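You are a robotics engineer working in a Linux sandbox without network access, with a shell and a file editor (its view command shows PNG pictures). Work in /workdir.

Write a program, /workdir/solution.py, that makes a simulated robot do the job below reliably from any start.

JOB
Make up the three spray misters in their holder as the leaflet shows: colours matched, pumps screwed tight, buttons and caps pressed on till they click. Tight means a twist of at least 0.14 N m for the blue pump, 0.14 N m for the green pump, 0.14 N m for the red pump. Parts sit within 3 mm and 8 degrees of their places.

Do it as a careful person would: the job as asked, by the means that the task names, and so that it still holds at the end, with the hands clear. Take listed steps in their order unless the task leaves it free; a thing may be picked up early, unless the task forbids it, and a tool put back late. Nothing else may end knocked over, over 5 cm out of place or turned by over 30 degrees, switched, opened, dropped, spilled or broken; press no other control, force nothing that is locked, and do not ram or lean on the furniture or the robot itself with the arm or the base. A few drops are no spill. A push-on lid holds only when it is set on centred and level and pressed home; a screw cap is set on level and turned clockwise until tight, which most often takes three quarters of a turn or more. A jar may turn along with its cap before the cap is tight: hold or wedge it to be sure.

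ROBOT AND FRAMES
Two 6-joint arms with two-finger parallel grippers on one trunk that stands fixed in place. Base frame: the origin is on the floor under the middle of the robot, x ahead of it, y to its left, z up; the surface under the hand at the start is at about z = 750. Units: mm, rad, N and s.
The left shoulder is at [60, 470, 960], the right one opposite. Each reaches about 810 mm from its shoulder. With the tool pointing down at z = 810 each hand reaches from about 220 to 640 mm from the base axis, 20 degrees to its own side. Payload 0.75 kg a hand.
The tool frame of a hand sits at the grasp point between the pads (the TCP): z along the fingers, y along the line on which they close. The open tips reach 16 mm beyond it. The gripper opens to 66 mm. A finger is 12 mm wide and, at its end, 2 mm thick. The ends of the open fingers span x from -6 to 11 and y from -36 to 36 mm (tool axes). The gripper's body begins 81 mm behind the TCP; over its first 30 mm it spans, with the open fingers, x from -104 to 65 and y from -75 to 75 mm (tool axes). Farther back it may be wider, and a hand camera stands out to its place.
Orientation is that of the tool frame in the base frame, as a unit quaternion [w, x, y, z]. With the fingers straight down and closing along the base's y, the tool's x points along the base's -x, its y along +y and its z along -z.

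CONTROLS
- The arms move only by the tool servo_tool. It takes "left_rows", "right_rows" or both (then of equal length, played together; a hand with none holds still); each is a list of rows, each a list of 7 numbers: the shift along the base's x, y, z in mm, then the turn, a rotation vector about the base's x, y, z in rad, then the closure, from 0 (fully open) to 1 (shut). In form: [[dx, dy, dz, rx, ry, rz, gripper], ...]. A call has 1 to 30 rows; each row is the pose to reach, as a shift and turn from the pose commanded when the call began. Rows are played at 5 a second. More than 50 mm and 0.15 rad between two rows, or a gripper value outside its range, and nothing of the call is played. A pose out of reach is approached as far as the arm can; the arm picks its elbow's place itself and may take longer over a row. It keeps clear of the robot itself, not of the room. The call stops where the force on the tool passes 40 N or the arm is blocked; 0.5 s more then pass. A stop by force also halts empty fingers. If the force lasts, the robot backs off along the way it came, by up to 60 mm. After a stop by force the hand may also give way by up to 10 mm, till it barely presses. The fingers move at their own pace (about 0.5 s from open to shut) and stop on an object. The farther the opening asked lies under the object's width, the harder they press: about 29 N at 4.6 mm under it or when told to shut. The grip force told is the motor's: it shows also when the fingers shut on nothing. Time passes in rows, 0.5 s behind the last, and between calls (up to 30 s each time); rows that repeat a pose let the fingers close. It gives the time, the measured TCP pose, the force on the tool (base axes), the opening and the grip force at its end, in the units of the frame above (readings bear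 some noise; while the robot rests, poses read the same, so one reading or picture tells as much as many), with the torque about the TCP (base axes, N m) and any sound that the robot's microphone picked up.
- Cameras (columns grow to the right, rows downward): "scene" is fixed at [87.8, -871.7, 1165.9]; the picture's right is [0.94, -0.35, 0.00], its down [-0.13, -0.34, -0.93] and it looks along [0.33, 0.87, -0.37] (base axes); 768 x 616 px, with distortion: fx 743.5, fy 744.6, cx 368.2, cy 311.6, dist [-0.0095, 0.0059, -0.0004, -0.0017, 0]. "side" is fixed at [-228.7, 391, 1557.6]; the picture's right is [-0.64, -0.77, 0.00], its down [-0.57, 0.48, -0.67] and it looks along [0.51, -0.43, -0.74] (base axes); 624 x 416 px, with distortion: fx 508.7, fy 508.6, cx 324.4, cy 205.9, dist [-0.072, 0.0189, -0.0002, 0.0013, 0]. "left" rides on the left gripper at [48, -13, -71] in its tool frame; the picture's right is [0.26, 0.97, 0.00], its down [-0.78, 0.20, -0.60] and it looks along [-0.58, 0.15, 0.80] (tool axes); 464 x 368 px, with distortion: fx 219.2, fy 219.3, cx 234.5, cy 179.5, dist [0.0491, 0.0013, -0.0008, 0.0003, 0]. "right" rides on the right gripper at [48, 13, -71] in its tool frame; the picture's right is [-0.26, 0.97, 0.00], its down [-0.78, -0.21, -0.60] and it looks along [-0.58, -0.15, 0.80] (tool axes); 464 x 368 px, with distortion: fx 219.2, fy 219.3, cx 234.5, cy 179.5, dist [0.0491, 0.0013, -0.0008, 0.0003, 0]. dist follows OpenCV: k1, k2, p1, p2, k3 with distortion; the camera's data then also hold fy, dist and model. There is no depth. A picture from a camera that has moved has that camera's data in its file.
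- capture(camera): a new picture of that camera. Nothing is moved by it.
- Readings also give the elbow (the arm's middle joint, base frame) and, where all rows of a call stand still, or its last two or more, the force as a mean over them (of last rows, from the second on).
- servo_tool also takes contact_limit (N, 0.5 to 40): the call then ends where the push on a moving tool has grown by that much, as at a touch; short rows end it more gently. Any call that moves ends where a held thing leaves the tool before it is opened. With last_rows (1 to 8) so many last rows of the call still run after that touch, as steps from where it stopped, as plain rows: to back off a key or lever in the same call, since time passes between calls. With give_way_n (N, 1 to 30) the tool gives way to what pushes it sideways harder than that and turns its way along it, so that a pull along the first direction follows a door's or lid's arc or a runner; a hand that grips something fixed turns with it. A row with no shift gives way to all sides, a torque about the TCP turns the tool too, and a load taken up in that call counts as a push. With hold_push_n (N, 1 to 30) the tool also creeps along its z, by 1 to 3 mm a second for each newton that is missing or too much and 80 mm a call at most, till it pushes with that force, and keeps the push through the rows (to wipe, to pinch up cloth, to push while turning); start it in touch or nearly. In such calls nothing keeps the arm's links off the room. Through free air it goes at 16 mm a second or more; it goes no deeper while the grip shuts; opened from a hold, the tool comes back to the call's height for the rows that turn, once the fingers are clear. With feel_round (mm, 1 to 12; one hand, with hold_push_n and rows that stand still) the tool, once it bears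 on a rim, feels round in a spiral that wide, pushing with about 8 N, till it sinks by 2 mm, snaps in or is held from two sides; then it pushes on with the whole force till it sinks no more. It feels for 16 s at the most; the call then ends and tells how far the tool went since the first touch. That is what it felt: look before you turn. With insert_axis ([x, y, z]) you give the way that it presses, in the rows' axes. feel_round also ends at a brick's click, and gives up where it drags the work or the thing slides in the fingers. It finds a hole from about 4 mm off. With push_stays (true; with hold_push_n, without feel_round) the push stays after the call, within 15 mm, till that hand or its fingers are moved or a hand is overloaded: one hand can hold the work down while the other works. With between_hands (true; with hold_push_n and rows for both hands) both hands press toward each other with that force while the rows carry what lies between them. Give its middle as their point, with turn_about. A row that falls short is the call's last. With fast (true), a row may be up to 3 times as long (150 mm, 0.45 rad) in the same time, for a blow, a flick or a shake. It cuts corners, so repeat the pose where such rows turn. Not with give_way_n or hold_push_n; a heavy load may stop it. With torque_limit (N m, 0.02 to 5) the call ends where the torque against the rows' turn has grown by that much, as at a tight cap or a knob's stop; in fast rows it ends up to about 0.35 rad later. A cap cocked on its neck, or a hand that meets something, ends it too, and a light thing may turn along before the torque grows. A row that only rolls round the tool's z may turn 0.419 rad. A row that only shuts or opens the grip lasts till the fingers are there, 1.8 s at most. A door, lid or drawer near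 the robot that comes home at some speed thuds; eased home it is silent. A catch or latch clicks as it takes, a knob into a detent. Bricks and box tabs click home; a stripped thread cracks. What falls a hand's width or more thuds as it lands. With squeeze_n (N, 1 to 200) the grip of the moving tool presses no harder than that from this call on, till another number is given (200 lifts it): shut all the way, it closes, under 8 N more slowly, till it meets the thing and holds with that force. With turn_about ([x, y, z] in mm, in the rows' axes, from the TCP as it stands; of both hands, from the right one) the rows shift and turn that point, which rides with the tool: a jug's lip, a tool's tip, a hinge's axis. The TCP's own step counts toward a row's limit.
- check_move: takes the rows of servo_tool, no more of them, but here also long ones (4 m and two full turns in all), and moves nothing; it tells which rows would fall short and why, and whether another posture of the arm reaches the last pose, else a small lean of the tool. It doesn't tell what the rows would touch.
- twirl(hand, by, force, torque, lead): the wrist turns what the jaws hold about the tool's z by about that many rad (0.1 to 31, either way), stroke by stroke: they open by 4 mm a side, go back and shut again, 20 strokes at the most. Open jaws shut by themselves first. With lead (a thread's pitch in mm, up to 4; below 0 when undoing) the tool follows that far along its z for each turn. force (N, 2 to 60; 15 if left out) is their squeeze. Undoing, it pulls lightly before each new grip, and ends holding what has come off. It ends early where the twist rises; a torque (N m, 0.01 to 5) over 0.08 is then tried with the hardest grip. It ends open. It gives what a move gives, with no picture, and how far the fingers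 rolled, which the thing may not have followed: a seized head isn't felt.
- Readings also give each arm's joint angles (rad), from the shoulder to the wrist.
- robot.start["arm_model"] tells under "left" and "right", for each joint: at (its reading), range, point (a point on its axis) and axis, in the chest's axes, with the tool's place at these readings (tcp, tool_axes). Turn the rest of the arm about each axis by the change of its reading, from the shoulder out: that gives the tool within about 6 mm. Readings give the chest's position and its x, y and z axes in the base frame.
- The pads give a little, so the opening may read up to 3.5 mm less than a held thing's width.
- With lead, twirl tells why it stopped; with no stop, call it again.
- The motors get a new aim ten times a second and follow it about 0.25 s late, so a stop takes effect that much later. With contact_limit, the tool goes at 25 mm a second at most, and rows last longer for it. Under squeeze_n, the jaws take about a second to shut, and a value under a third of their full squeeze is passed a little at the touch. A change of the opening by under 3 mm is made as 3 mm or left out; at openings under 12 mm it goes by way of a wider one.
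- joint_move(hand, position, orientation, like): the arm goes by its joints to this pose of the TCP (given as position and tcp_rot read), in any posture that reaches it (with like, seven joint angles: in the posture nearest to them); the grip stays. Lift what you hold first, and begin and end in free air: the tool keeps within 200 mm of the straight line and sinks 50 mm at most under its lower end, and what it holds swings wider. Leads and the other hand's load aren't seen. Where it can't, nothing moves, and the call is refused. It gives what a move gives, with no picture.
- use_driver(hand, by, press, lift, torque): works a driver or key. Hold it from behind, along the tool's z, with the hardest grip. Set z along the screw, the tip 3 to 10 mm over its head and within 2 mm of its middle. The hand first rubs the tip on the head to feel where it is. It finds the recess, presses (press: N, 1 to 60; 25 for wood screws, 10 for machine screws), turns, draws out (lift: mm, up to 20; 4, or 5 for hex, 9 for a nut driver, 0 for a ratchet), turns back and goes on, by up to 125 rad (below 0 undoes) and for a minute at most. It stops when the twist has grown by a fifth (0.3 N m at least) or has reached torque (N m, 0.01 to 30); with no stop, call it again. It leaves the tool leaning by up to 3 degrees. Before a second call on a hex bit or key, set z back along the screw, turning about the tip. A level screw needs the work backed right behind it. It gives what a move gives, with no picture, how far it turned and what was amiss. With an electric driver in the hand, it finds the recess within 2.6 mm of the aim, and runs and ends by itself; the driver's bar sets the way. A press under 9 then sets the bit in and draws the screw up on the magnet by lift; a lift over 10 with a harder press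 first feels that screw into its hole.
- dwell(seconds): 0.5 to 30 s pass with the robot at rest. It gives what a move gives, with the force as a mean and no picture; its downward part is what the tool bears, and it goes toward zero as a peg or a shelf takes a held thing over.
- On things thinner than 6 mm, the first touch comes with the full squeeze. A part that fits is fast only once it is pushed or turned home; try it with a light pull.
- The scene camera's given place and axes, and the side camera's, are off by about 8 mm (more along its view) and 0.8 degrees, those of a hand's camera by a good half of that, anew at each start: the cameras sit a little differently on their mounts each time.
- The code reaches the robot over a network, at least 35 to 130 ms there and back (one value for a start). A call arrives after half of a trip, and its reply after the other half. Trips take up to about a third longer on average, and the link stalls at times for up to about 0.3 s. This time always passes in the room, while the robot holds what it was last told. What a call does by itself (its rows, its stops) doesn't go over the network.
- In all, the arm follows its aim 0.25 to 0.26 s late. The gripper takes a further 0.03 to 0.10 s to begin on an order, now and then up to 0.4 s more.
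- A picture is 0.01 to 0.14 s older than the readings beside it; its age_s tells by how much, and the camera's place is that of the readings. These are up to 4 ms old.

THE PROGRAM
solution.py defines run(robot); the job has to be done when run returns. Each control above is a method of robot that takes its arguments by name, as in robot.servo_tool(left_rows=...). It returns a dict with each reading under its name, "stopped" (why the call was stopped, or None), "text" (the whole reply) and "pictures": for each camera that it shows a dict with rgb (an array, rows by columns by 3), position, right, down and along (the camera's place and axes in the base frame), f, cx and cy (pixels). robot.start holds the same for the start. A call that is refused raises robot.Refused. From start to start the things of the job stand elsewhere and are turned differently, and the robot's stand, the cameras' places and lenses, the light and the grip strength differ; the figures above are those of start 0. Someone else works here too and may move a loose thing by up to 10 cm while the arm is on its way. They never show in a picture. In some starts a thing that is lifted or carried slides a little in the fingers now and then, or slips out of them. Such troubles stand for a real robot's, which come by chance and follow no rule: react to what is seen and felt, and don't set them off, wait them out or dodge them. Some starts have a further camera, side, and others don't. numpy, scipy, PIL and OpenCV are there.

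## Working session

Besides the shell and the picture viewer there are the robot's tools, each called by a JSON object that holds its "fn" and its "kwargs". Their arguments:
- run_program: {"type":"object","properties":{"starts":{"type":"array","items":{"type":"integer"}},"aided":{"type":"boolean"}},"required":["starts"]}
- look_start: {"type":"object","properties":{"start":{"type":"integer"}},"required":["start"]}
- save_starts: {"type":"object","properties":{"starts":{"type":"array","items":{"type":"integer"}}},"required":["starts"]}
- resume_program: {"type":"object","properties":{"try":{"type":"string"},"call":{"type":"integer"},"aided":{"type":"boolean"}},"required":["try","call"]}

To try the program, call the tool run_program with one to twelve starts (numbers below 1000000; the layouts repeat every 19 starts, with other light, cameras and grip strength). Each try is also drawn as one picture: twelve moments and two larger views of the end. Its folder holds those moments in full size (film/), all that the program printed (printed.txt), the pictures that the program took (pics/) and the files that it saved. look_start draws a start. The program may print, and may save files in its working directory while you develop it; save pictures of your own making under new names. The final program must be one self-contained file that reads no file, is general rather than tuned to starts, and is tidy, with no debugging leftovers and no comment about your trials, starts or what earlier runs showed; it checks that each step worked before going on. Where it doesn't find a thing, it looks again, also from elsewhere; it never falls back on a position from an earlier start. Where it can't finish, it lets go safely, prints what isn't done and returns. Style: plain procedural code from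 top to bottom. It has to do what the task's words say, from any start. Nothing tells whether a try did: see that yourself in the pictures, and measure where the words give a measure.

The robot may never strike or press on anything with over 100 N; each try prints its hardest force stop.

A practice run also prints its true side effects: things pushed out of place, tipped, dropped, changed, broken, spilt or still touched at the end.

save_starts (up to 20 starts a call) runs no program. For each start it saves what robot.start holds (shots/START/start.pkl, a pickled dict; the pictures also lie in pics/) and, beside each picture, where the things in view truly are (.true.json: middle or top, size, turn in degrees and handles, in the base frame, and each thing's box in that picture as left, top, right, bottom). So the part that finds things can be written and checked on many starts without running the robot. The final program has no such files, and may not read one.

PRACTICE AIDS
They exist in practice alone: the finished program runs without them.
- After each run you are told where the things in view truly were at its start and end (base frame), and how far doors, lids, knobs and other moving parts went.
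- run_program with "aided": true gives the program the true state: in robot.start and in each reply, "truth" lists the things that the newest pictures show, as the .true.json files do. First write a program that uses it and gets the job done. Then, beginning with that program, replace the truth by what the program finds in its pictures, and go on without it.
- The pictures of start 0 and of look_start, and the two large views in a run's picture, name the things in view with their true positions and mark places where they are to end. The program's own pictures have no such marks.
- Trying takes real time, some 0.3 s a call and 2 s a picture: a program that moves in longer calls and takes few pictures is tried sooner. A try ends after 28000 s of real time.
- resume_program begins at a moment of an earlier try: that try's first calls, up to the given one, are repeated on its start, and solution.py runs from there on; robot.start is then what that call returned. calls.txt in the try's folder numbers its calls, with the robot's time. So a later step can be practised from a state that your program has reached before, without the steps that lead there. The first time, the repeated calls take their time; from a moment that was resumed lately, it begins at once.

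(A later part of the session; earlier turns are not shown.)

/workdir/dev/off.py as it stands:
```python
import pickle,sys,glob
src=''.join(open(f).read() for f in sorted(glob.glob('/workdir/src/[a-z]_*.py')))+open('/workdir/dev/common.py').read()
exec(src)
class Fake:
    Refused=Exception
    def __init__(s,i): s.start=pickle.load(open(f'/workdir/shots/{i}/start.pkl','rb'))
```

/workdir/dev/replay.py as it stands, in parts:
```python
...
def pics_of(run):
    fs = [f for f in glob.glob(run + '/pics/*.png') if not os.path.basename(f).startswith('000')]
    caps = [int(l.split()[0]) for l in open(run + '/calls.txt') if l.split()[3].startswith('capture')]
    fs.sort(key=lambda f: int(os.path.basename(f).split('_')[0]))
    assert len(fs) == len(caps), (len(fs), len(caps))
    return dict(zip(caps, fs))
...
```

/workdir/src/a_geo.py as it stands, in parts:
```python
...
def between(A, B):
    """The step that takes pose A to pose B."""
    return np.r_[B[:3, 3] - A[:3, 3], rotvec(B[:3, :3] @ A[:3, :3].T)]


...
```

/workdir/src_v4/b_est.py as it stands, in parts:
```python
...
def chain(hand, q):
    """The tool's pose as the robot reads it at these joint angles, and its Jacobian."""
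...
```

```bash
cd /workdir; cat src/f_survey.py src/h_holder.py src/i_job.py
```

```text
# ---------------------------------------------------------------- surveying and searching

COLOURED = ('bottle', 'ring', 'pump')
# Where a hand looks from: x, y toward its own side, azimuth, tilt.
OUTLOOKS = [(300, 130, -.6, 0), (300, 370, 0, 0), (440, 420, .3, -.2), (440, 200, -.5, -.2), (380, 40, -1., .15)]
GRID = np.stack(np.broadcast_arrays(*np.mgrid[100:720:5., -450:450:5.], TABLE), -1)


def known(world, kind, colour=None):
    return [t for t in world.things if t.kind == kind and colour in (None, t.colour)]


def near_any(point, spots):
    return any(np.linalg.norm((point - spot)[:2]) < 190 for spot in spots)


def add_found(world, view, kind, colour, spread, spots=None):
    """Takes the new things of a kind that this view shows near these spots into the filter."""
    for support, colour, T in candidates(world, view, kind, colour):
        taken = any(t.kind == kind and (kind == 'holder' or colour is not None and t.colour == colour)
                    or t.kind in DRUMS and np.linalg.norm((place_of(t) - T)[:2, 3]) < 18 for t in world.things)
        if not taken and (spots is None or near_any(T[:3, 3], spots)):
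            thing = new_thing(world, kind, colour, T, spread)
            observe(world, view, thing)
            if not seen(thing) or sum(np.linalg.norm((place_of(t) - thing.T)[:2, 3]) < 13 for t in known(world, kind)) > 1:
                forget(world, thing)


def find_missing(world, view, kinds, spots=None):
    for kind in kinds:
        for colour in COLOURS if kind in ('ring', 'pump') else [None]:
            if len(known(world, kind, colour)) < (1 if kind == 'holder' or colour is not None else 3):
                add_found(world, view, kind, colour, ON_TRAY * ([1, 1, 0, 0, 0, 1] if kind == 'holder' else 1), spots)


def forget_ghosts(world, misses):
    """Forgets the loose things that were missed that often, and those that are known twice."""
    for thing in sorted(world.things, key=lambda t: t.hits):
        twins = [t for t in known(world, thing.kind) if np.linalg.norm(place_of(t)[:3, 3] - place_of(thing)[:3, 3]) < 13]
        if thing.parent is None and thing is not world.holder and (thing.misses >= misses(thing) or len(twins) > 1):
            forget(world, thing)


def outlook_poses(hand):
    side = np.sign(hand.shoulder[1])
    return [hand_pose([x, side * y, 1020], side * azimuth, tilt) for x, y, azimuth, tilt in OUTLOOKS]


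def table_shades(world, view):
    """The brightness of the table's level at each point of the grid that this view shows."""
    camera = camera_of(view.hand)
    at = pixels(view.hand.lens, apply(inv(camera), GRID))
    unseen = sample(view.blind, at) > 0
    for thing in known(world, 'holder'):
        back = inv(place_of(thing))
        unseen |= hidden(solids('holder')[0], apply(back, camera[:3, 3]), apply(back, GRID.reshape(-1, 3)), 3.).reshape(unseen.shape)
    return np.where(unseen, np.nan, sample(view.image, at)[..., GREY])


def survey(world, hand, marker, kinds):
    """Looks over the table from this hand's side; that also tells how its camera sits and how its readings err.

    The markers, which are easy to see, show where the tray with the other kinds is.
    """
    shots = []
    for T in outlook_poses(hand):
        travel(world, hand, nudged(T, np.r_[world.chance.uniform(-15, 15, 2) * world.attempt, 0, 0, 0, 0]))
        shots.append((world.reply, take_picture(world, hand)))
    fit_mount(hand, [view.rgb for _, view in shots])
    spots = None
    for wanted in [marker], [marker] + kinds:
        for reply, view in shots:
            take_readings(world, hand, reply)
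            view.blind = blind_spots(hand)
            study(world, view)
            find_missing(world, view, ['holder'])
            find_missing(world, view, wanted, spots)
            forget_ghosts(world, lambda thing: max(thing.hits, 1))
            if spots is not None:
                world.shades.append(table_shades(world, view))
        if not known(world, marker):
            raise Setback(f'no {marker} is to be seen')
        spots = [np.median([place_of(t)[:3, 3] for t in known(world, marker)], 0)]
        forget_ghosts(world, lambda thing: 0 if thing.kind == marker and not near_any(thing.T[:3, 3], spots) else 9)
    world.trays.update({kind: spots[0] for kind in wanted})


def add_rack(world):
    places = [place_of(tube)[:3, 3] for tube in known(world, 'tube')]
    if len(places) > 1:
        a, b = max(((a, b) for a in places for b in places), key=lambda ends: np.linalg.norm(ends[0] - ends[1]))
        new_thing(world, 'rack', None, pose([*(a + b)[:2] / 2, TRAY], rot(heading(b - a) * UP)), np.zeros(6))


def nearest_hand(world, point):
    return min(world.hands, key=lambda hand: np.linalg.norm((point - hand.shoulder)[:2]))


def search_poses(world, spots):
    """Poses to look from: round each of these spots, then all over the table."""
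    for spot in spots:
        hand = nearest_hand(world, spot)
        for turn in 0., .9, -.9:
            azimuth = heading(spot - hand.shoulder) + turn
            yield hand, hand_pose([spot[0] - 40 * np.cos(azimuth), spot[1] - 40 * np.sin(azimuth), SAFE_HEIGHT + 10], azimuth)
    for hand in world.hands:
        for T in outlook_poses(hand):
            yield hand, T


def view_from(world, hand, T):
    hand.closure = 0. if hand.held is None else hand.closure
    travel(world, hand, T)
    return look(world, hand)


def loose_part(world, kind, colour):
    """A part that is still to be fitted, seen from two places. It is looked for where it was last, on its tray, then all over."""
    colour, tray = colour if kind in COLOURED else None, world.trays[kind]
    spots = [world.hint] * (world.hint is not None) + [tray + [dx, 0, 0] for dx in ((60, 0) if kind in ('bottle', 'tube') else (-50, 30))]
    poses = search_poses(world, spots)
    while True:
        forget_ghosts(world, lambda thing: 1 if thing.kind == kind else 2)
        parts = [t for t in known(world, kind, colour) if t.parent is None and t.hits > 1]
        if parts:
            return max(parts, key=lambda t: t.hits)
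        hand, T = next(poses, (None, None))
        if hand is None:
            raise Setback('it is not to be found')
        add_found(world, view_from(world, hand, T), kind, colour, ON_TRAY * [1, 1, 3.5, 1, 1, 1], spots[:-2] + [tray])


def spot_holder(world, view):
    """Looks for the holder all over this picture; what stands in it goes along."""
    holder = world.holder
    others, world.things = world.things, [t for t in world.things if root_of(t) is not holder]
    found = candidates(world, view, 'holder', None)
    world.things = others
    if found:
        reset(world, holder, found[0][2], ON_TRAY * [.3, .3, 0, 0, 0, .4], None)
        study(world, view)
    return bool(found) and seen(holder)


def find_holder(world, view):
    """Finds the holder anew where this view does not show it as expected."""
    poses = search_poses(world, [place_of(world.holder)[:3, 3]])
    while not (seen(world.holder) or spot_holder(world, view)):
        hand, T = next(poses, (None, None))
        if hand is None:
            raise Setback('the holder is not to be found')
        view = view_from(world, hand, T)


# ---------------------------------------------------------------- dragging the holder

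# A place of the holder is its x, y and turn. A way is sought among places that lie on a grid round the present one.
PLACE_STEP, PLACE_SPAN = np.array([10., 10., .1]), np.array([24, 18, 16])
# How far from its middle the table's friction acts on the holder, and how thick the shut fingers are.
FRICTION_ARM, FINGERS = 110., 8.


def holder_place(world):
    T = place_of(world.holder)
    return np.array([*T[:2, 3], heading(T[:3, 0])])


def holder_pose(place):
    return pose([*place[:2], TABLE], rot(place[2] * UP))


def free_table(world):
    """How far each point of the grid is from anything that lies on the table, and where the table's front edge is."""
    shades = np.sort(np.nan_to_num(world.shades, nan=-1.), 0)
    count = (shades >= 0).sum(0)
    shade = np.take_along_axis(shades, (len(shades) - 1 - count // 3)[None], 0)[0]
    edge = np.percentile(GRID[(cv2.blur(shade, (3, 1))[:, 40:-40] > 128).argmax(0), 0, 0], 30)
    beside = (np.abs(apply(inv(holder_pose(world.first_place)), GRID)[..., :2]) - np.divide(HOLDER_SIZE[:2], 2)).max(-1)
    free = (shade > 128) | (beside < 10) | (beside < 18) & (count < 3) | (GRID[..., 0] < edge + 10)
    free = cv2.morphologyEx(free.astype(np.uint8), cv2.MORPH_CLOSE, np.ones((5, 5), np.uint8)) > 0
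    free &= (GRID[..., 0] < GRID[beside < 12, 0].max()) & (GRID[..., 0] > 150)
    outside, inside = (5 * cv2.distanceTransform(cells.astype(np.uint8), cv2.DIST_L2, 5) for cells in (free, ~free))
    return outside - inside, edge


def spread_out(places, points):
    """Points of the holder's frame on the table, for each of many places."""
    c, s = np.cos(places[:, 2:]), np.sin(places[:, 2:])
    return np.stack([places[:, :1] + c * points[:, 0] - s * points[:, 1], places[:, 1:2] + s * points[:, 0] + c * points[:, 1]], -1)


def pockets_at(places):
    return spread_out(places, np.array([(x, POCKET_Y) for x in POCKET_X.values()]))


def cost_for_work(world, places):
    """How awkward the work is with the holder at each place; over 100 it may fail."""
    spans = {hand.name: np.linalg.norm(pockets_at(places) - hand.shoulder[:2], axis=-1) for hand in world.hands}
    bottler, topper = (spans[nearest_hand(world, world.trays[kind]).name] for kind in ('bottle', 'pump'))
    limits = [(np.minimum(*spans.values()).max(1), 535, 560, 2.5), (topper.max(1), 570, 650, 1.), (bottler.min(1), 590, 640, 1.5)]
    return sum(weight * np.maximum(span - easy, 0) + 100 * (span > most) for span, easy, most, weight in limits)


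def pulls(world):
    """The ways to pull the holder by an empty pocket, in its frame: the fingers' start and end, and its places halfway and after."""
    filled = [t.T[0, 3] for t in known(world, 'bottle') if t.parent is world.holder]
    for x in POCKET_X.values():
        for angle in ANY_TURN if all(abs(x - other) > 30 for other in filled) else []:
            way, start, places = rot(angle * UP)[:, 0], np.array([x, POCKET_Y, 0]), [np.zeros(3)]
            touch = start + way * ((np.divide(POCKET_SIZE, 2) - FINGERS) / np.maximum(np.abs(way[:2]), 1e-6)).min()
            for _ in range(10):
                lever = rot(places[-1][2] * UP) @ touch
                turn = np.cross(lever, way) / (FRICTION_ARM ** 2 + lever @ lever)
                places.append(places[-1] + 5 * (way - np.cross(turn, lever) + turn))
            for count in 4, 10:
                yield np.array([start, touch + 5 * count * way]), np.array([places[count // 2], places[count]])


def plan_pulls(world):
    """The first pulls of the ways to a better place that keep clear of what lies on the table, the best first, with their gains."""
    cells = np.indices(2 * PLACE_SPAN + 1).reshape(3, -1).T
    places, here = holder_place(world) + (cells - PLACE_SPAN) * PLACE_STEP, len(cells) // 2
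    room, edge = free_table(world)
    rim = np.vstack(rectangle(np.zeros(3), HOLDER_SIZE[:2], 1, GREY, 12.))[:, :2]
    gaps = np.vstack([sample(room, (spread_out(some, rim) - GRID[0, 0, :2])[..., ::-1] / 5) for some in np.array_split(places, 8)])
    risk = (np.maximum(15 - gaps, 0) ** 2).sum(1) / 100 + np.maximum(edge + 40 - places[:, 0], 0) / 3
    overhang = np.maximum(edge + 45 - pockets_at(places)[..., 0].min(1), 0)
    staying = cost_for_work(world, places) + 3 * overhang + 3 * np.minimum(risk, 30) * (np.arange(len(cells)) != here)
    options = []
    for ends, passes in pulls(world):
        reached = np.dstack([spread_out(places, passes), places[:, 2:] + passes[:, 2]])
        halfway, after = np.ravel_multi_index((np.round((reached - places[0]) / PLACE_STEP).astype(int)).T, 2 * PLACE_SPAN + 1, mode='clip')
        span = np.min([np.linalg.norm(spread_out(places, ends) - hand.shoulder[:2], axis=-1).max(1) for hand in world.hands], 0)
        blocked = (np.maximum(risk[halfway], risk[after]) > risk + 4) | (span > 700)
        effort = 4 + .05 * np.linalg.norm(ends[1] - ends[0]) + 2 * (risk[halfway] + risk[after]) + .1 * np.maximum(span - 590, 0)
        options.append(Record(ends=ends, place=reached[here, 1].copy(), after=np.int32(after), effort=np.float32(np.where(blocked, np.inf, effort))))
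    best = staying.copy()
    for _ in range(8):
        for option in options:
            best = np.minimum(best, option.effort + best[option.after])
    for option in options:
        option.gain = staying[here] - option.effort[here] - best[option.after[here]]
    return sorted(options, key=lambda option: -option.gain)


def plan_hook(world, ends):
    """A hand that reaches from one of these points of the holder to the other, and its two poses in the holder's frame; or None."""
    holder = place_of(world.holder)
    points = apply(holder, ends + (HOLDER_SIZE[2] - 9) * UP)
    hand = nearest_hand(world, points.mean(0))
    for tilt in np.radians([0, 10, 20, 30]):
        for swivel in 0., .5, -.5, 1., -1.:
            poses = [hand_pose(point, heading(points[0] - hand.shoulder) + swivel, tilt) for point in points]
            if len(list(usable(world, hand, poses, 50., 0., [world.holder], .3))) == 2:
                return hand, inv(holder) @ poses
    return None


def pull(world, hand, poses, place):
    """Sets the shut fingers into a pocket, draws them along and looks where the holder has got to."""
    holder = world.holder

    def goal():
        return place_of(holder) @ poses[0]

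    view = view_from(world, hand, raised(goal(), 70))
    if not seen(holder):
        return find_holder(world, view)
    hand.closure = 1.
    if lower(world, hand, goal, PAD, looks=[35], watch=[holder], longest=12.) > 5:
        raise Setback('something is in the way of the hand')
    D('HOOKED', holder_place(world) * [1, 1, 57.3], 'to', place * [1, 1, 57.3], true_of('holder', np.zeros(3)))
    A, B = place_of(holder) @ poses
    haul(world, hand, A, B)
    reset(world, holder, holder_pose(place), [8., 8., 0, 0, 0, .08], None)
    move(world, hand, nudged(place_of(hand), -6 * unit(between(A, B))), 6.)
    move(world, hand, raised(place_of(hand), 35), 12.)
    view = view_from(world, hand, raised(place_of(hand), 130))
    spot_holder(world, view)
    find_holder(world, view)
    D('HOLDER', holder_place(world) * [1, 1, 57.3], holder.support, true_of('holder', np.zeros(3)))


def shift_holder(world):
    """Drags the holder, where it stands awkwardly, till no better place is worth the while."""
    for count in range(16):
        options = [option for option in plan_pulls(world) if option.gain > (8 if count else 45)]
        for option in options[:12]:
            hook = plan_hook(world, option.ends)
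            if hook is not None:
                D('DRAG', hook[0].name, option.ends[:, :2].ravel(), round(option.gain), cost_for_work(world, holder_place(world)[None]))
                pull(world, *hook, option.place)
                break
        else:
            break
    world.settled = holder_place(world)
# ---------------------------------------------------------------- the job

STEPS = ('bottle', 'ring', 'tube', 'pump', 'button', 'cap')


def off_seat(world, part, colour):
    """How far a part lies to the side of this seat and above it."""
    shift = apply(inv(seat_place(world, part.kind, colour)), place_of(part)[:3, 3])
    return np.hypot(*shift[:2]), shift[2]


def carry(world, part, colour, tilts):
    plan = plan_grip(world, part, colour, tilts)
    if plan is not None:
        D('plan', nm(part), colour, plan[0].name, np.degrees(plan[1:]))
        pick(world, plan[0], part, *plan[1:])
        put(world, plan[0], colour)
    return plan is not None


def bring(world, part, colour):
    """Takes a part to its seat. A far seat is reached by way of a free nearer one, from which the other hand takes over."""
    if carry(world, part, colour, (0, 8, 16)):
        return
    if part.kind in ('bottle', 'ring') and part.parent is None:
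        for other in COLOURS:
            if other != colour and (part.kind, other) not in world.fitted and carry(world, part, other, (0, 8, 16)):
                break
    if not carry(world, part, colour, (0, 8, 16, 22, 28, 34, 40)):
        raise Setback('it is out of reach')


def check_seated(world, part, colour):
    """Looks at a part till it has been seen on its seat."""
    poses = search_poses(world, [grip_point(part)])
    for _ in range(3):
        if not seen(part):
            view_from(world, *next(poses))
    if not seen(part):
        lose_track(world, part, 'it is not to be seen on its seat')
    aside, above = off_seat(world, part, colour)
    D('SEATED', nm(part), round(aside, 1), round(above, 1), true_of(part.kind, place_of(part)[:3, 3]))
    if not is_seated(world, part, colour):
        raise Setback('it sits askew')


def is_seated(world, part, colour):
    aside, above = off_seat(world, part, colour)
    return aside < 3 and above < (8. if part.kind == 'pump' else 4.) and (part.clicked or part.kind not in ('button', 'cap'))


def look_on_seats(world, kind, colour):
    """A part that was lost over a free seat may have dropped onto it."""
    for other in COLOURS:
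        parent, local = seat_of(world, kind, other)
        spot = seat_place(world, kind, other)[:3, 3]
        if (kind, other) not in world.fitted and np.linalg.norm((spot - world.hint)[:2]) < 30:
            view = view_from(world, *next(search_poses(world, [spot])))
            for height in 0., 5., ENTRY[kind] if kind != 'tube' else 16.:
                part = new_thing(world, kind, colour if kind in COLOURED else None, raised(local, height), [.7, .7, 2.5, .03, .03, .03], parent)
                observe(world, view, part)
                if seen(part):
                    return
                forget(world, part)


def fit(world, kind, colour):
    hand = next((hand for hand in world.hands if hand.held is not None), None)
    if hand is not None:
        part = hand.held
        put(world, hand, colour)
    else:
        if world.hint is not None:
            look_on_seats(world, kind, colour)
        if np.linalg.norm((holder_place(world) - world.settled) / PLACE_STEP) > 1.5:
            shift_holder(world)
        done = [id(t) for t in world.fitted.values()]
        begun = [t for t in known(world, kind, colour if kind in COLOURED else None) if t.parent is not None and id(t) not in done]
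        part = begun[0] if begun else loose_part(world, kind, colour)
        if not is_seated(world, part, colour):
            bring(world, part, colour)
    check_seated(world, part, colour)
    if kind == 'pump':
        screw_tight(world, part)
    parent, local = seat_of(world, kind, colour)
    if kind == 'bottle':
        stand_upright(world, part, SEAT[kind])
    else:
        reset(world, part, local, [.3, .3, .5, .005, .005, 0], parent)
    world.fitted[kind, colour], world.hint = part, None


def check_misters(world):
    """Looks over the finished misters; a bottle or cap that is not seen on its seat no longer counts as fitted."""
    for part in world.things:
        part.support = None
    for colour in COLOURS:
        for kind in 'bottle', 'cap':
            part = world.fitted.pop((kind, colour))
            check_seated(world, part, colour)
            world.fitted[kind, colour] = part


def back_off(world):
    for hand in world.hands:
        if not hand.parked:
            if hand.held is None:
                set_fingers(world, hand, min(OPEN, hand.gap + 12))
            move(world, hand, raised(place_of(hand), max(0, min(50, 1000 - place_of(hand)[2, 3]))), 10.)


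def persist(world, name, action, *arguments):
    """Tries a step till it works, backing off after each setback."""
    for world.attempt in range(7):
        try:
            if world.attempt:
                back_off(world)
            return action(world, *arguments)
        except (Setback, world.robot.Refused) as setback:
            print(f'{name}: {setback}')
            D('SETBACK', name, setback)
    raise Setback(f'gave up at the {name}')


def take_stock(world):
    left, right = world.hands
    survey(world, right, 'pump', ['tube', 'button', 'cap'])
    survey(world, left, 'ring', ['bottle'])
    if not known(world, 'holder'):
        raise Setback('the holder is not to be seen')
    add_rack(world)
    world.holder = known(world, 'holder')[0]
    world.first_place = holder_place(world)


def new_world(robot):
    world = Record(robot=robot, reply=robot.start, cov=np.zeros((0, 0)), things=[], spare=[], shades=[], trays={}, fitted={},
                   holder=None, hint=None, clicks=0, attempt=0, chance=np.random.default_rng(0))
    world.hands = [new_hand(world, name) for name in ('left', 'right')]
    return world


def work(world):
    if world.holder is None:
        persist(world, 'survey', take_stock)
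        checkpoint(world, 'survey')
    persist(world, 'holder', shift_holder)
    for kind in STEPS:
        source = nearest_hand(world, world.trays[kind])
        for colour in sorted(COLOURS, key=lambda c: -np.linalg.norm(seat_place(world, 'bottle', c)[:3, 3] - source.shoulder)):
            if (kind, colour) not in world.fitted:
                checkpoint(world, f'{kind}{colour}')
                persist(world, f'{COLOURS[colour]} {kind}', fit, kind, colour)
    check_misters(world)


def run(robot):
    world = new_world(robot)
    try:
        work(world)
    except Setback as setback:
        print(setback)
    for hand in world.hands:
        try:
            if hand.held is not None:
                put_back(world, hand)
            hand.closure = 0.
            park(world, hand)
        except (Setback, robot.Refused) as setback:
            print(f'{hand.name} hand: {setback}')
    missing = [f'{COLOURS[colour]} {kind}' for kind in STEPS for colour in COLOURS if (kind, colour) not in world.fitted]
    print('Not done: ' + ', '.join(missing) if missing else 'The three misters are made up.')
```

```bash
cd /workdir; cat dev/common.py; for s in 41 49; do echo == $s; grep -nE "STOPPED|SETBACK|TEXT" runs/022_start$s/log.txt | cut -c1-260 | head -30; done
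```

```text
# ---- dev harness
import pickle, sys, time, os, traceback
np.set_printoptions(precision=1, suppress=True, linewidth=220)
DEV = Record(cap=2300, at=-9, bias=None, n=0, pics=0, log=None, truth=None, draw=True, steps=False, drag=False, tcp=None, tcp0=None)
def D(*a):
    print(f'[{DEV.n}]', *a, file=DEV.log, flush=True)
class Proxy:
    def __init__(s, r): s.r = r; s.start = r.start; s.Refused = r.Refused
    def __getattr__(s, k):
        def f(**kw):
            DEV.n += 1
            if DEV.n > DEV.cap: raise RuntimeError('too many calls')
            o = getattr(s.r, k)(**kw)
            if o.get('stopped'): D('STOPPED', k, o['stopped'], '|', ' '.join(l for l in o['text'].split('\n') if ': [' not in l and 'finger_gap' not in l and 'gripper_force' not in l))
            elif 'reach' in o['text'] or 'short' in o['text']: D('TEXT', k, extra(o))
            elif 'sound' in o['text'] or 'heard' in o['text']: D('SOUND', [l for l in o['text'].split('\n') if 'sound' in l or 'heard' in l])
            if k == 'capture' and 'truth' in o:
                new = o['truth']['things'] if isinstance(o['truth'], dict) else o['truth']
                tcp = [np.array(o[h + '_position']) for h in ('left', 'right') if h + '_position' in o] or DEV.tcp
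                for a, b in zip(DEV.truth or [], new):
                    A, B = np.array(a['centre']), np.array(b['centre'])
                    free = min(np.linalg.norm(B - p) for p in tcp) > 75 or min(np.linalg.norm(A - p) for p in DEV.tcp0) > 75
                    if a['name'] == b['name'] and (np.linalg.norm(A - B) > 12 and free and not DEV.drag or abs(a['tilt'] - b['tilt']) > 12): D('TRUTH', a['name'], A, a['tilt'], '->', B, b['tilt'])
                DEV.truth, DEV.tcp0 = new, tcp
            if 'left_position' in o: DEV.tcp = [np.array(o[h + '_position']) for h in ('left', 'right')]
            return o
        return f
def nm(t): return t.kind[:3] + ('' if t.colour is None else 'RGB'[t.colour])
_look = look
def look(world, hand):
    v = _look(world, hand)
    near = sorted(world.things, key=lambda t: np.linalg.norm(grip_point(t) - place_of(hand)[:3, 3]) if t.kind in DRUMS else 90)
    D('look', hand.name[0], place_of(hand)[:3, 3], ' '.join(f'{nm(t)}:{t.support:.2f}' for t in near[:7] if t.support is not None),
      '' if hand.held is None else f'gap {hand.gap} held p={apply(hand.held.T, GRIP_HEIGHT[hand.held.kind] * UP)} ax={np.degrees(hand.held.T[:2, 2])}')
    if hand.held is not None and hand.held.kind != 'bottle' and DEV.truth:
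        part = hand.held; T = place_of(hand); ax = np.array([np.cross(T[:3, 1], UP), T[:3, 1], UP]); P = place_of(part)
        bs = [t for t in known(world, 'bottle') if np.linalg.norm(place_of(t)[:2, 3] - P[:2, 3]) < 15]
        a, b = true_of(part.kind, P[:3, 3]), true_of('bottle', P[:3, 3])
        if bs and a and b and np.linalg.norm(np.array(a[0][:2]) - b[0][:2]) < 20:
            mid = dict(ring=4.6, tube=57.5, pump=18.5, button=7.4, cap=14.8)[part.kind]
            DEV.bias, DEV.at = ax @ (apply(P, mid * UP) - apply(place_of(bs[0]), 60 * UP) - np.array(a[0]) + b[0]), DEV.n
            D('   bias', nm(part), DEV.bias, a[2], b[2])
    if DEV.draw: cv2.imwrite(f'o{DEV.n:04d}.jpg', overlay(world, v), [1, 80])
    return v
def checkpoint(world, name):
    r = world.robot; world.robot = None
    pickle.dump((world, DEV.n), open(f'ck_{name}.pkl', 'wb')); world.robot = r
    D('CHECKPOINT', name)
def restore(robot, path):
    world, DEV.n = pickle.load(open(path, 'rb')); world.robot = Proxy(robot)
    for h in world.hands:
        if not hasattr(h, 'span'): h.span, h.rub, h.range[2, 0] = 602.7, 0., .4
    return world
def fresh(robot): return _new_world(Proxy(robot))
def true_of(kind, near):
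    c = [t for t in DEV.truth or [] if t['name'].endswith(kind)]
    if not c: return None
    t = min(c, key=lambda t: np.linalg.norm(np.array(t['centre'][:2]) - near[:2]))
    return t['centre'], t['yaw'], t['tilt'], t['foot_top_z']
_run = run; _new_world = new_world
def run(robot):
    global new_world
    DEV.log = open('log.txt', 'w'); t = time.time()
    new_world = lambda r: restore(robot, RESUME) if RESUME else _new_world(Proxy(robot))
    try: (main if 'main' in globals() else _run)(robot)
    except Exception: D(traceback.format_exc()); print(traceback.format_exc()[-600:])
    print('calls', DEV.n, 'real', round(time.time() - t))
RESUME = None
def overlay(w,v,s=2,things=None):
    im=cv2.resize((255*(v.rgb[:,:,::-1]/255)**.7).astype('uint8'),None,fx=s,fy=s,interpolation=cv2.INTER_CUBIC)
    for c in cv2.findContours((v.blind>0).astype('uint8'),cv2.RETR_LIST,cv2.CHAIN_APPROX_SIMPLE)[0]: cv2.polylines(im,[c*s],True,(200,100,0),1)
    for t in things or w.things:
        if t.kind=='rack':continue
        T=place_of(t);E,sh=visible_edges(w,v,t.kind,t.colour,T,t)
        if len(E)==0:continue
        u,n,g=in_picture(v.hand.lens,inv(camera_of(v.hand))@T,E);off,cl=find_edges(v.image,u,n,E[:,9],2)
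        for a,o,ww in zip(u,off,cl): cv2.circle(im,tuple(np.round((a+.5)*s-.5).astype(int).tolist()),1,(0,255,255) if ww>.25 and abs(o)<.9 else (255,0,255),-1)
        if t.support is not None: cv2.putText(im,f'{t.support:.2f}',tuple((u.max(0)*s).astype(int).tolist()),0,.4,(0,255,0),1)
    return im
def trace(world, hand, miss, drop, went, behind):
    out = unit((place_of(hand)[:3, 3] - hand.shoulder) * [1, 1, 0])
    D('   step', np.array([miss @ out, miss @ np.cross(UP, out), miss[2]]), f'drop {drop:.1f} went {went:.1f} behind {behind:.1f} F', hand.force)
def gate(world, hand, goal, parent):
    part = hand.held; T = place_of(hand); ax = np.array([np.cross(T[:3, 1], UP), T[:3, 1], UP])
    miss = ax @ (apply(goal(), part.T[:3, 3]) - place_of(part)[:3, 3])
    a, b = true_of(part.kind, place_of(part)[:3, 3]), true_of('bottle', place_of(parent)[:3, 3])
    if a is None or b is None or parent.kind != 'bottle' or np.linalg.norm(np.array(a[0][:2]) - b[0][:2]) > 20 or DEV.at < DEV.n - 6: return f'miss {miss}'
    return f'miss {miss} bias {DEV.bias}'
def extra(o): return ' '.join(l for l in o['text'].split('\n') if ': [' not in l and 'finger_gap' not in l and 'gripper_force' not in l)
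_fit_mount = fit_mount; _survey = survey
_take = take_picture
def survey(world, hand, *kinds):
    global take_picture
    rec = []
    def take_picture(w, h):
        v = _take(w, h); rec.append(({k: x for k, x in w.reply.items()}, v.rgb)); return v
    try: _survey(world, hand, *kinds)
    finally: take_picture = _take
    pickle.dump((world.robot.start, rec), open(f'survey_{hand.name}.pkl', 'wb'))
    D('FOUND', ' '.join(f'{nm(t)}{place_of(t)[:2, 3].round().astype(int).tolist()}{t.hits}/{t.misses}'.replace(' ', '') for t in world.things))

_drag = pull
def pull(*a):
    DEV.drag = True
    try: return _drag(*a)
    finally: DEV.drag = False


_send = send
DEV.moves = []
def send(world, hand, poses, **options):
    q0 = hand.q.copy(); c0 = hand.q + lag_of(hand)
    try: return _send(world, hand, poses, **options)
    finally:
        DEV.moves.append((DEV.n, hand.name, sys._getframe(1).f_code.co_name, len(poses), q0, c0, hand.q.copy(), hand.q + lag_of(hand), hand.force.copy(), hand.sag.copy(), hand.held and hand.held.kind))
        if len(DEV.moves) % 50 == 0: pickle.dump(DEV.moves, open('moves.pkl', 'wb'))
== 41
949:[1019] STOPPED servo_tool stopped in row 13 (right hand): the torque grew by the amount asked; the commanded pose is now the measured one | t: 1230.1 stopped in row 13 (right hand): the torque grew by the amount asked; the commanded pose is now the measure
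1070:[1161] STOPPED servo_tool stopped in row 13 (right hand): the torque grew by the amount asked; the commanded pose is now the measured one | t: 1427.5 stopped in row 13 (right hand): the torque grew by the amount asked; the commanded pose is now the measur
1168:[1283] STOPPED servo_tool stopped in row 13 (right hand): the torque grew by the amount asked; the commanded pose is now the measured one | t: 1604.9 stopped in row 13 (right hand): the torque grew by the amount asked; the commanded pose is now the measur
1273:[1390] STOPPED servo_tool stopped in row 1 (right hand): the force on the tool passed its limit at 40 N (the readings are from after the stop); the commanded pose is now the measured one | t: 1728.2 stops so far: 1, the hardest at 40 N stopped in row 1 (r
1274:[1390] SETBACK blue button stopped in row 1 (right hand): the force on the tool passed its limit at 40 N (the readings are from after the stop); the commanded pose is now the measured one
1275:[1391] STOPPED servo_tool stopped in row 1 (right hand): the force on the tool passed its limit at 40 N (the readings are from after the stop); the commanded pose is now the measured one | t: 1728.8 stops so far: 2, the hardest at 40 N stopped in row 1 (r
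1276:[1391] SETBACK blue button stopped in row 1 (right hand): the force on the tool passed its limit at 40 N (the readings are from after the stop); the commanded pose is now the measured one
1283:[1397] SETBACK blue button it is not where it was
1303:[1437] SETBACK blue button it is not where it was
1323:[1479] SETBACK blue button it is not to be found
1331:[1493] SETBACK blue button it is not where it was
1352:[1535] SETBACK blue button it is not where it was
== 49
203:[258] SETBACK red bottle it does not go onto its seat
905:[1003] STOPPED servo_tool stopped in row 13 (left hand): the torque grew by the amount asked; the commanded pose is now the measured one | t: 1079.9 stopped in row 13 (left hand): the torque grew by the amount asked; the commanded pose is now the measured 
1003:[1130] STOPPED servo_tool stopped in row 13 (right hand): the torque grew by the amount asked; the commanded pose is now the measured one | t: 1256.7 stopped in row 13 (right hand): the torque grew by the amount asked; the commanded pose is now the measur
1095:[1251] STOPPED servo_tool stopped in row 13 (right hand): the torque grew by the amount asked; the commanded pose is now the measured one | t: 1427.2 stopped in row 13 (right hand): the torque grew by the amount asked; the commanded pose is now the measur
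1115:[1275] STOPPED servo_tool stopped in row 1 (right hand): the force on the tool passed its limit at 49 N (the readings are from after the stop); the commanded pose is now the measured one | t: 1457.7 heard: thud stops so far: 1, the hardest at 49 N stopped
1116:[1275] SETBACK blue button stopped in row 1 (right hand): the force on the tool passed its limit at 49 N (the readings are from after the stop); the commanded pose is now the measured one
1117:[1276] STOPPED servo_tool stopped in row 1 (right hand): the force on the tool passed its limit at 40 N (the readings are from after the stop); the commanded pose is now the measured one | t: 1458.5 stops so far: 2, the hardest at 49 N stopped in row 1 (r
1118:[1276] SETBACK blue button stopped in row 1 (right hand): the force on the tool passed its limit at 40 N (the readings are from after the stop); the commanded pose is now the measured one
1125:[1282] SETBACK blue button it is not where it was
1177:[1331] SETBACK green button something is in the way of the hand
1186:[1341] SETBACK green button something is in the way of the hand
1243:[1403] SETBACK red button it is not where it was
1258:[1425] SETBACK red button it has been moved
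1268:[1441] SETBACK red button it is not where it was
1278:[1459] SETBACK red button it is not where it was
1287:[1475] SETBACK red button it is not where it was
1299:[1497] SETBACK red button it is not where it was
1304:[1505] SETBACK red button it is not where it was
```

```bash
cd /workdir; sed -n 1250,1284p runs/022_start41/log.txt | cut -c1-700; echo; sed -n 1098,1126p runs/022_start49/log.txt | cut -c1-700; ls runs/022_start41 | grep -v '^o' | head -50
```

```text
[1367]    step [ 0.6  0.1 -1.7] drop 0.7 went 0.8 behind 0.0 F [0.3 0.1 2.6]
[1367] LOWERED but 0.9 [0.3 0.1 2.6] [0. 0.] 2.2 0.6
[1368]    step [ 0.5  0.2 -0.9] drop 2.0 went 1.0 behind 0.7 F [-0.8 -0.6  3.5]
[1369] SOUND ['heard: snap']
[1369]    step [0.1 0.2 0.1] drop 2.0 went 1.1 behind 1.3 F [0.2 0.4 7.9]
[1369] PRESSED -1.2 [0.2 0.4 7.9]
[1373] look r [ 352.7 -134.4  951.9] but:0.88 pumG:0.65 botG:0.78 rinG:0.96 hol:0.76 
[1373] SEATED but 0.4 -1.0 ([342.0, -28.0, 905.0], -46.0, 0, [898.0, 913.0])
[1373] CHECKPOINT button2
[1375] look r [ 464.2 -398.9  967.9] cap:0.73 cap:0.75 cap:0.79 
[1377] look r [ 480.4 -426.6  964.5] cap:0.72 cap:1.00 cap:0.82 but:0.68 
[1377] plan but 2 right [19.1  0. ]
[1379] look r [ 510.9 -312.7  816.5] but:1.00 cap:0.82 
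[1380]    step [ -2.9  -1.1 -41.3] drop 8.0 went 7.1 behind 0.0 F [ 0.5 -0.1  2.1]
[1381]    step [ -1.    0.9 -34.3] drop 8.0 went 8.4 behind 0.0 F [0.9 0.8 1.9]
[1382] look r [ 507.4 -314.9  800.9] but:0.97 cap:0.86 
[1383]    step [  1.   -0.  -25.3] drop 7.6 went 7.5 behind 0.0 F [ 0.6 -0.2  2.5]
[1384]    step [  0.5   0.1 -17.8] drop 5.3 went 6.7 behind 0.0 F [-1.7 -1.   1.6]
[1385]    step [  1.4   0.1 -11.1] drop 3.3 went 3.7 behind 0.0 F [-2.3 -1.   1.6]
[1386]    step [ 1.6  0.1 -7.3] drop 2.2 went 3.3 behind 0.0 F [-2.3 -1.4  1. ]
[1387] look r [ 507.1 -314.9  779.3] but:0.94 cap:0.71 
[1388]    step [ 1.2 -0.  -3.6] drop 1.8 went 1.9 behind 0.0 F [-4.6 -1.   1.6]
[1389]    step [ 0.1  0.  -1.7] drop 1.7 went 1.5 behind 0.0 F [-4.2 -1.8  1.9]
[1390] STOPPED servo_tool stopped in row 1 (right hand): the force on the tool passed its limit at 40 N (the readings are from after the stop); the commanded pose is now the measured one | t: 1728.2 stops so far: 1, the hardest at 40 N stopped in row 1 (right hand): the force on the tool passed its limit at 40 N (the readings are from after the stop); the commanded pose is now the measured one
[1390] SETBACK blue button stopped in row 1 (right hand): the force on the tool passed its limit at 40 N (the readings are from after the stop); the commanded pose is now the measured one
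[1391] STOPPED servo_tool stopped in row 1 (right hand): the force on the tool passed its limit at 40 N (the readings are from after the stop); the commanded pose is now the measured one | t: 1728.8 stops so far: 2, the hardest at 40 N stopped in row 1 (right hand): the force on the tool passed its limit at 40 N (the readings are from after the stop); the commanded pose is now the measured one
[1391] SETBACK blue button stopped in row 1 (right hand): the force on the tool passed its limit at 40 N (the readings are from after the stop); the commanded pose is now the measured one
[1393] plan but 2 right [19.1  0. ]
[1395] TRUTH spray button [ 500. -306.  761.] 0 -> [ 502. -307.  757.] 89
[1395] TRUTH dust cap [ 454. -325.  769.] 0 -> [ 455. -336.  776.] 2
[1395] TRUTH dust cap [ 450. -384.  769.] 0 -> [ 453. -398.  776.] 2
[1395] look r [ 513.4 -317.4  823.6] but:0.29 cap:0.33 
[1397] look r [ 511.8 -315.2  809. ] but:0.35 cap:0.34 
[1397] SETBACK blue button it is not where it was
[1401] look r [ 473.1 -327.6  966.8] cap:0.89 

[1259] SCREW right 0.27 0.7045454545454546 [  0.2   0.1 106.2] ([332.0, -75.0, 886.0], -35.0, 0, [868.0, 905.0]) [339.6 -77.  -80.9]
[1259] CHECKPOINT button2
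[1259] plan but 2 right [19.4  0. ]
[1261] look r [ 356.9 -365.1  825.7] but:1.00 cap:0.79 but:0.29 
[1262]    step [  2.5   0.9 -48.9] drop 8.0 went 9.5 behind 0.0 F [-1.5 -0.3  1.2]
[1263]    step [  2.3   0.1 -39.4] drop 8.0 went 8.7 behind 0.0 F [-1.  -0.6  2.4]
[1264]    step [  2.6  -0.4 -30.7] drop 8.0 went 8.7 behind 0.0 F [-1.9 -1.1  1.9]
[1265] look r [ 357.4 -364.5  799. ] but:1.00 cap:0.74 
[1266]    step [  1.9   0.4 -22.2] drop 6.7 went 6.6 behind 0.0 F [-2.6 -0.6  1.2]
[1267]    step [  0.9   0.2 -15.6] drop 4.7 went 5.0 behind 0.0 F [-1.3 -1.2  1.4]
[1268]    step [  0.4   0.1 -10.6] drop 3.2 went 3.0 behind 0.0 F [-1.7 -0.6  1.7]
[1269]    step [-0.7  0.4 -7.6] drop 2.3 went 1.9 behind 0.0 F [-0.7  0.   1.5]
[1270] look r [ 360.3 -362.9  782.5] but:0.97 cap:0.90 
[1271]    step [-1.5 -0.1 -5.6] drop 1.8 went 1.2 behind 0.3 F [ 1.2 -0.7  2.6]
[1272]    step [-2.2 -0.  -4.4] drop 1.8 went 1.6 behind 0.2 F [1.2 0.5 2.2]
[1273]    step [-2.4 -0.2 -2.8] drop 1.8 went 1.6 behind 0.1 F [1.4 1.1 2.1]
[1274]    step [ 0.2 -0.  -1.2] drop 1.2 went 1.8 behind 0.0 F [ 0.3 -0.6  2.8]
[1275] STOPPED servo_tool stopped in row 1 (right hand): the force on the tool passed its limit at 49 N (the readings are from after the stop); the commanded pose is now the measured one | t: 1457.7 heard: thud stops so far: 1, the hardest at 49 N stopped in row 1 (right hand): the force on the tool passed its limit at 49 N (the readings are from after the stop); the commanded pose is now the measured one
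[1275] SETBACK blue button stopped in row 1 (right hand): the force on the tool passed its limit at 49 N (the readings are from after the stop); the commanded pose is now the measured one
[1276] STOPPED servo_tool stopped in row 1 (right hand): the force on the tool passed its limit at 40 N (the readings are from after the stop); the commanded pose is now the measured one | t: 1458.5 stops so far: 2, the hardest at 49 N stopped in row 1 (right hand): the force on the tool passed its limit at 40 N (the readings are from after the stop); the commanded pose is now the measured one
[1276] SETBACK blue button stopped in row 1 (right hand): the force on the tool passed its limit at 40 N (the readings are from after the stop); the commanded pose is now the measured one
[1278] plan but 2 right [19.6  0. ]
[1280] TRUTH spray button [ 340. -362.  761.] 0 -> [ 338. -363.  757.] 90
[1280] TRUTH dust cap [ 294. -378.  769.] 0 -> [ 332. -379.  771.] 91
[1280] TRUTH dust cap [ 286. -438.  769.] 0 -> [ 292. -449.  775.] 2
[1280] look r [ 362.4 -364.9  823.2] but:0.38 cap:0.00 
[1282] look r [ 361.2 -363.9  807.8] but:0.26 cap:0.00 
[1282] SETBACK blue button it is not where it was
[1286] look r [ 326.4 -376.9  966.2] hol:1.00 cap:0.22 
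calls.txt
ck_bottle0.pkl
ck_bottle1.pkl
ck_bottle2.pkl
ck_button0.pkl
ck_button1.pkl
ck_button2.pkl
ck_pump0.pkl
ck_pump1.pkl
ck_pump2.pkl
ck_ring0.pkl
ck_ring1.pkl
ck_ring2.pkl
ck_survey.pkl
ck_tube0.pkl
ck_tube1.pkl
ck_tube2.pkl
film
film.png
log.txt
moves.pkl
pics
printed.txt
solution.py
survey_left.pkl
survey_right.pkl
```

```bash
cd /workdir; cat /tmp/z2.py; sed -n 1385,1396p runs/022_start41/calls.txt | cut -c1-400; sed -n 1270,1282p runs/022_start49/calls.txt | cut -c1-400; python /tmp/z2.py 022_start41:1382 022_start41:1387 022_start41:1395 022_start49:1265 022_start49:1270 022_start49:1280
```

```text
exec(open('/workdir/dev/replay.py').read())
ims=[]
for a in sys.argv[1:]:
    r,n=a.split(':'); run='/workdir/runs/'+r; f=pics_of(run)[int(n)]
    im=cv2.imread(f); right='right' in f
    cx=232; cy=130
    c=im[cy-50:cy+50,cx-50:cx+50]
    c=(255*np.clip(c/np.percentile(c,99.5),0,1)**.9).astype('uint8')
    c=cv2.resize(c,None,fx=4,fy=4,interpolation=cv2.INTER_CUBIC); cv2.putText(c,a,(5,15),0,.5,(0,255,0),1); ims.append(c)
while len(ims)%4: ims.append(0*ims[0])
cv2.imwrite('/tmp/m.png',np.vstack([np.hstack(ims[i:i+4]) for i in range(0,len(ims),4)]))
1385 1723.9 s servo_tool
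1386 1724.9 s servo_tool
1387 1725.0 s capture
1388 1726.1 s servo_tool
1389 1727.2 s servo_tool
1390 1728.2 s servo_tool
1391 1728.8 s servo_tool
1392 1730.3 s servo_tool
1393 1732.5 s servo_tool
1394 1735.6 s servo_tool
1395 1735.7 s capture
1396 1737.3 s servo_tool
1270 1452.9 s capture
1271 1453.9 s servo_tool
1272 1454.9 s servo_tool
1273 1455.8 s servo_tool
1274 1456.8 s servo_tool
1275 1457.7 s servo_tool
1276 1458.5 s servo_tool
1277 1459.8 s servo_tool
1278 1462.0 s servo_tool
1279 1464.9 s servo_tool
1280 1464.9 s capture
1281 1466.2 s servo_tool
1282 1466.2 s capture
```

View /tmp/m.png

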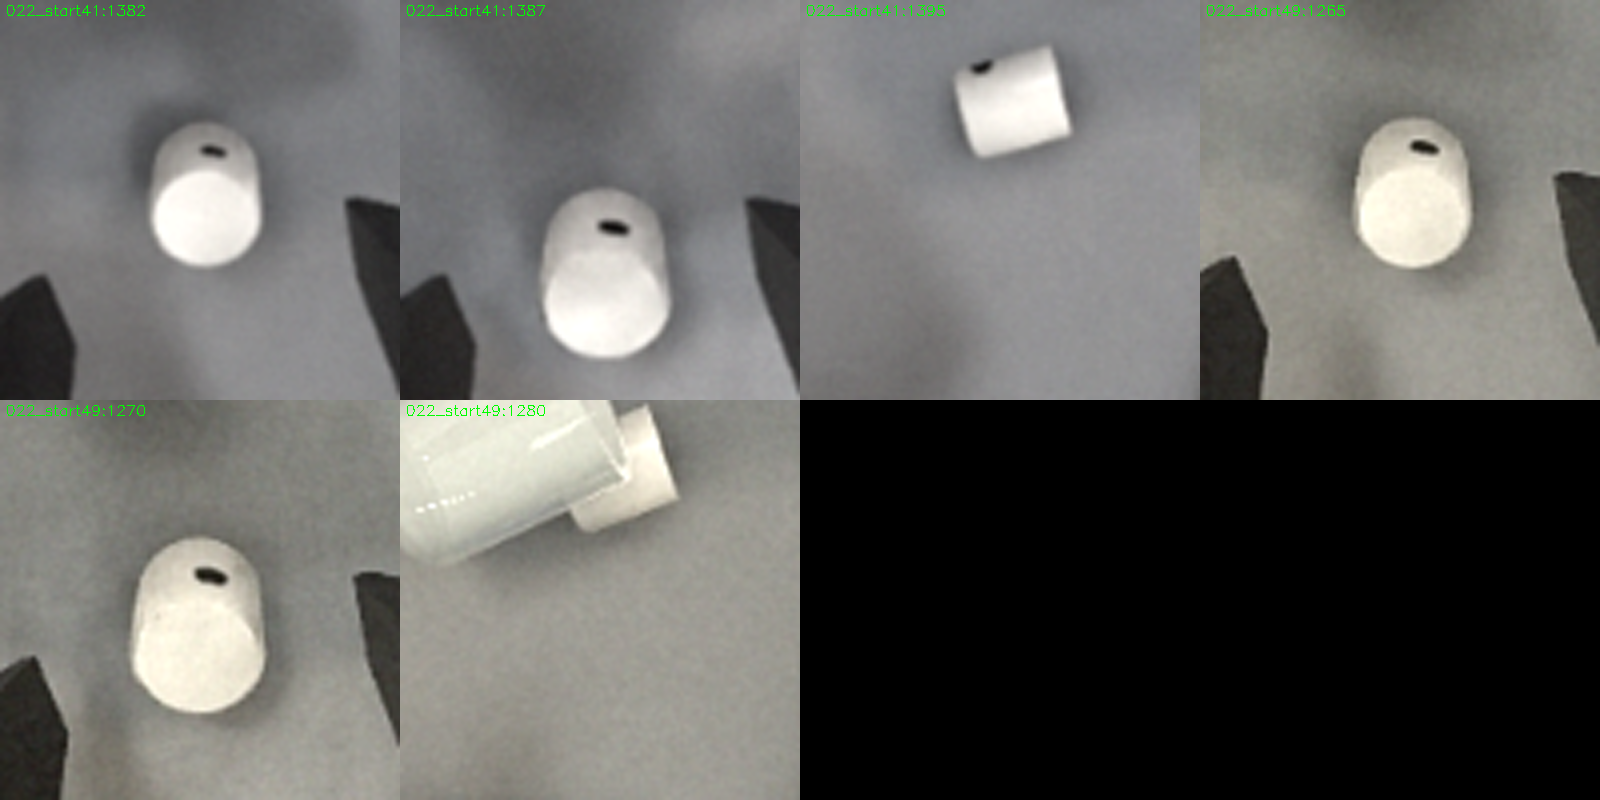

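```bash
cd /workdir; cat dev/replay.py; cat > /tmp/mv.py <<'E'
exec(open('/workdir/dev/replay.py').read())
import pickle
run='/workdir/runs/'+sys.argv[1]; a,b=int(sys.argv[2]),int(sys.argv[3])
M=pickle.load(open(run+'/moves.pkl','rb'))
w,_=pickle.load(open(run+'/ck_survey.pkl','rb'))
H={h.name:h for h in w.hands}
for n,hn,caller,k,q0,c0,q1,c1,F,sag,held in M:
    if a<=n<=b:
        h=H[hn]; T=chain(h,q1)[0]; C=chain(h,c1)[0]
        print(n,hn,caller,k,'pos',T[:3,3],'cmd-pos',between(T,C)*[1,1,1,57,57,57],'F',F,held)
E
python /tmp/mv.py 022_start41 1384 1395; python /tmp/mv.py 022_start49 1270 1280; tail -30 runs/022_start41/printed.txt
```

```text
exec(open('/workdir/dev/off.py').read())
import json, os
def pics_of(run):
    fs = [f for f in glob.glob(run + '/pics/*.png') if not os.path.basename(f).startswith('000')]
    caps = [int(l.split()[0]) for l in open(run + '/calls.txt') if l.split()[3].startswith('capture')]
    fs.sort(key=lambda f: int(os.path.basename(f).split('_')[0]))
    assert len(fs) == len(caps), (len(fs), len(caps))
    return dict(zip(caps, fs))
def view_of(w, f, gap=None):
    hand = w.hands['right' in os.path.basename(f)]
    j = json.load(open(f[:-4] + '.json'))
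    cam = pose(j['position'], Rotation.from_matrix(np.transpose([j['right'], j['down'], j['along']])).as_matrix())
    l = hand.lens
    nominal = inv(hand.tool) @ pose(l['position'], Rotation.from_matrix(np.transpose([l['right'], l['down'], l['along']])).as_matrix())
    T = cam @ inv(nominal)
    q = joints_for(hand, T, -.2)
    if q is None: q = joints_for(hand, within_reach(hand, T), -.2)
    q = solve_joints(hand, T, q if q is not None else hand.q, chain)
    if q is None: return None
    hand.q = q
    if gap: hand.gap = gap
    rgb = cv2.imread(f)[..., ::-1].copy()
    return Record(hand=hand, rgb=rgb, image=channels(rgb), blind=blind_spots(hand))
def checkpoints(run):
    return sorted(((pickle.load(open(f, 'rb'))[1], f) for f in glob.glob(run + '/ck_*.pkl')))
1384 right step 2 pos [ 501.9 -302.8  787.3] cmd-pos [ 2.1  0.2 -1.5  1.   0.1 -0.1] F [-1.7 -1.   1.6] None
1385 right step 2 pos [ 501.8 -302.8  783.6] cmd-pos [ 3.3  0.6 -1.1  1.1  0.  -0.2] F [-2.3 -1.   1.6] None
1386 right step 2 pos [ 501.9 -302.7  780.4] cmd-pos [ 4.3  0.9 -0.   1.2 -0.2 -0.2] F [-2.3 -1.4  1. ] None
1388 right step 2 pos [ 503.  -302.3  778.5] cmd-pos [ 4.1  0.8  0.   1.1 -0.2 -0.1] F [-4.6 -1.   1.6] None
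1389 right step 2 pos [ 503.  -302.3  777. ] cmd-pos [ 4.2  0.8 -0.2  1.2 -0.2 -0.2] F [-4.2 -1.8  1.9] None
1390 right set_fingers 3 pos [ 504.5 -295.1  781.7] cmd-pos [0. 0. 0. 0. 0. 0.] F [0.2 0.9 1.5] None
1391 right set_fingers 3 pos [ 505.7 -298.9  783.3] cmd-pos [0. 0. 0. 0. 0. 0.] F [ 0.8  0.2 -0.1] None
1392 right set_fingers 3 pos [ 505.5 -298.4  783.3] cmd-pos [ 0.2 -0.5 -0.1 -0.   0.  -0. ] F [-1.3 -0.8 -0.9] None
1393 right follow 8 pos [ 506.6 -297.9  834.1] cmd-pos [ 3.2  0.1 10.2  0.5 -1.   0.4] F [ 0.8  0.7 -3.8] None
1394 right follow 11 pos [ 508.2 -305.4  824.4] cmd-pos [-3.8 -2.9 -6.  -0.2  0.8  0.2] F [ 0.8 -0.1  2.1] None
1271 right step 2 pos [ 344.6 -364.1  782.8] cmd-pos [-0.7 -0.6 -5.8  0.6  0.8 -0.5] F [ 1.2 -0.7  2.6] None
1272 right step 2 pos [ 344.6 -363.9  781.2] cmd-pos [-2.4 -1.3 -5.9  0.5  1.  -0.5] F [1.2 0.5 2.2] None
1273 right step 2 pos [ 342.2 -364.9  779.6] cmd-pos [-1.7 -0.8 -6.1  0.5  0.9 -0.5] F [1.4 1.1 2.1] None
1274 right step 2 pos [ 342.  -365.   777.8] cmd-pos [-1.4 -0.7 -5.5  0.6  0.9 -0.5] F [ 0.3 -0.6  2.8] None
1275 right set_fingers 3 pos [ 343.6 -359.2  782.6] cmd-pos [0. 0. 0. 0. 0. 0.] F [1.3 1.  1.1] None
1276 right set_fingers 3 pos [ 343.7 -362.   782.3] cmd-pos [0. 0. 0. 0. 0. 0.] F [-1.7 -1.6 -1.8] None
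1277 right set_fingers 3 pos [ 343.6 -361.5  782.5] cmd-pos [ 0.1 -0.5 -0.2 -0.3 -0.2 -0.2] F [-1.5 -0.3 -1.1] None
1278 right follow 8 pos [ 341.8 -361.8  828.2] cmd-pos [ 2.6 -0.3  4.2 -0.  -1.2 -0.2] F [-0.8 -0.8 -4.3] None
1279 right follow 11 pos [ 345.7 -366.   824.2] cmd-pos [-4.2 -1.8 -4.7 -0.4  0.4 -0.1] F [1.3 1.  2.3] None
blue button: stopped in row 1 (right hand): the force on the tool passed its limit at 40 N (the readings are from after the stop); the commanded pose is now the measured one
blue button: stopped in row 1 (right hand): the force on the tool passed its limit at 40 N (the readings are from after the stop); the commanded pose is now the measured one
blue button: it is not where it was
blue button: it is not where it was
blue button: it is not to be found
blue button: it is not where it was
blue button: it is not where it was
gave up at the blue button
Not done: blue button, red cap, green cap, blue cap
calls 1537 real 2235
```

```bash
cd /workdir; cat > /tmp/z3.py <<'E'
exec(open('/workdir/dev/replay.py').read())
ims=[]
for a in sys.argv[1:]:
    r,n=a.split(':'); run='/workdir/runs/'+r; f=pics_of(run)[int(n)]
    c=cv2.imread(f)
    c=(255*np.clip(c/np.percentile(c,99.5),0,1)**.7).astype('uint8')
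    c=cv2.resize(c,None,fx=1.25,fy=1.25,interpolation=cv2.INTER_CUBIC); cv2.putText(c,a,(5,15),0,.5,(0,255,0),1); ims.append(c)
while len(ims)%3: ims.append(0*ims[0])
cv2.imwrite('/tmp/m.png',np.vstack([np.hstack(ims[i:i+3]) for i in range(0,len(ims),3)]))
E
python /tmp/z3.py 022_start41:1379 022_start41:1387 022_start41:1395 022_start49:1261 022_start49:1270 022_start49:1280
```

```text
(no output)
```

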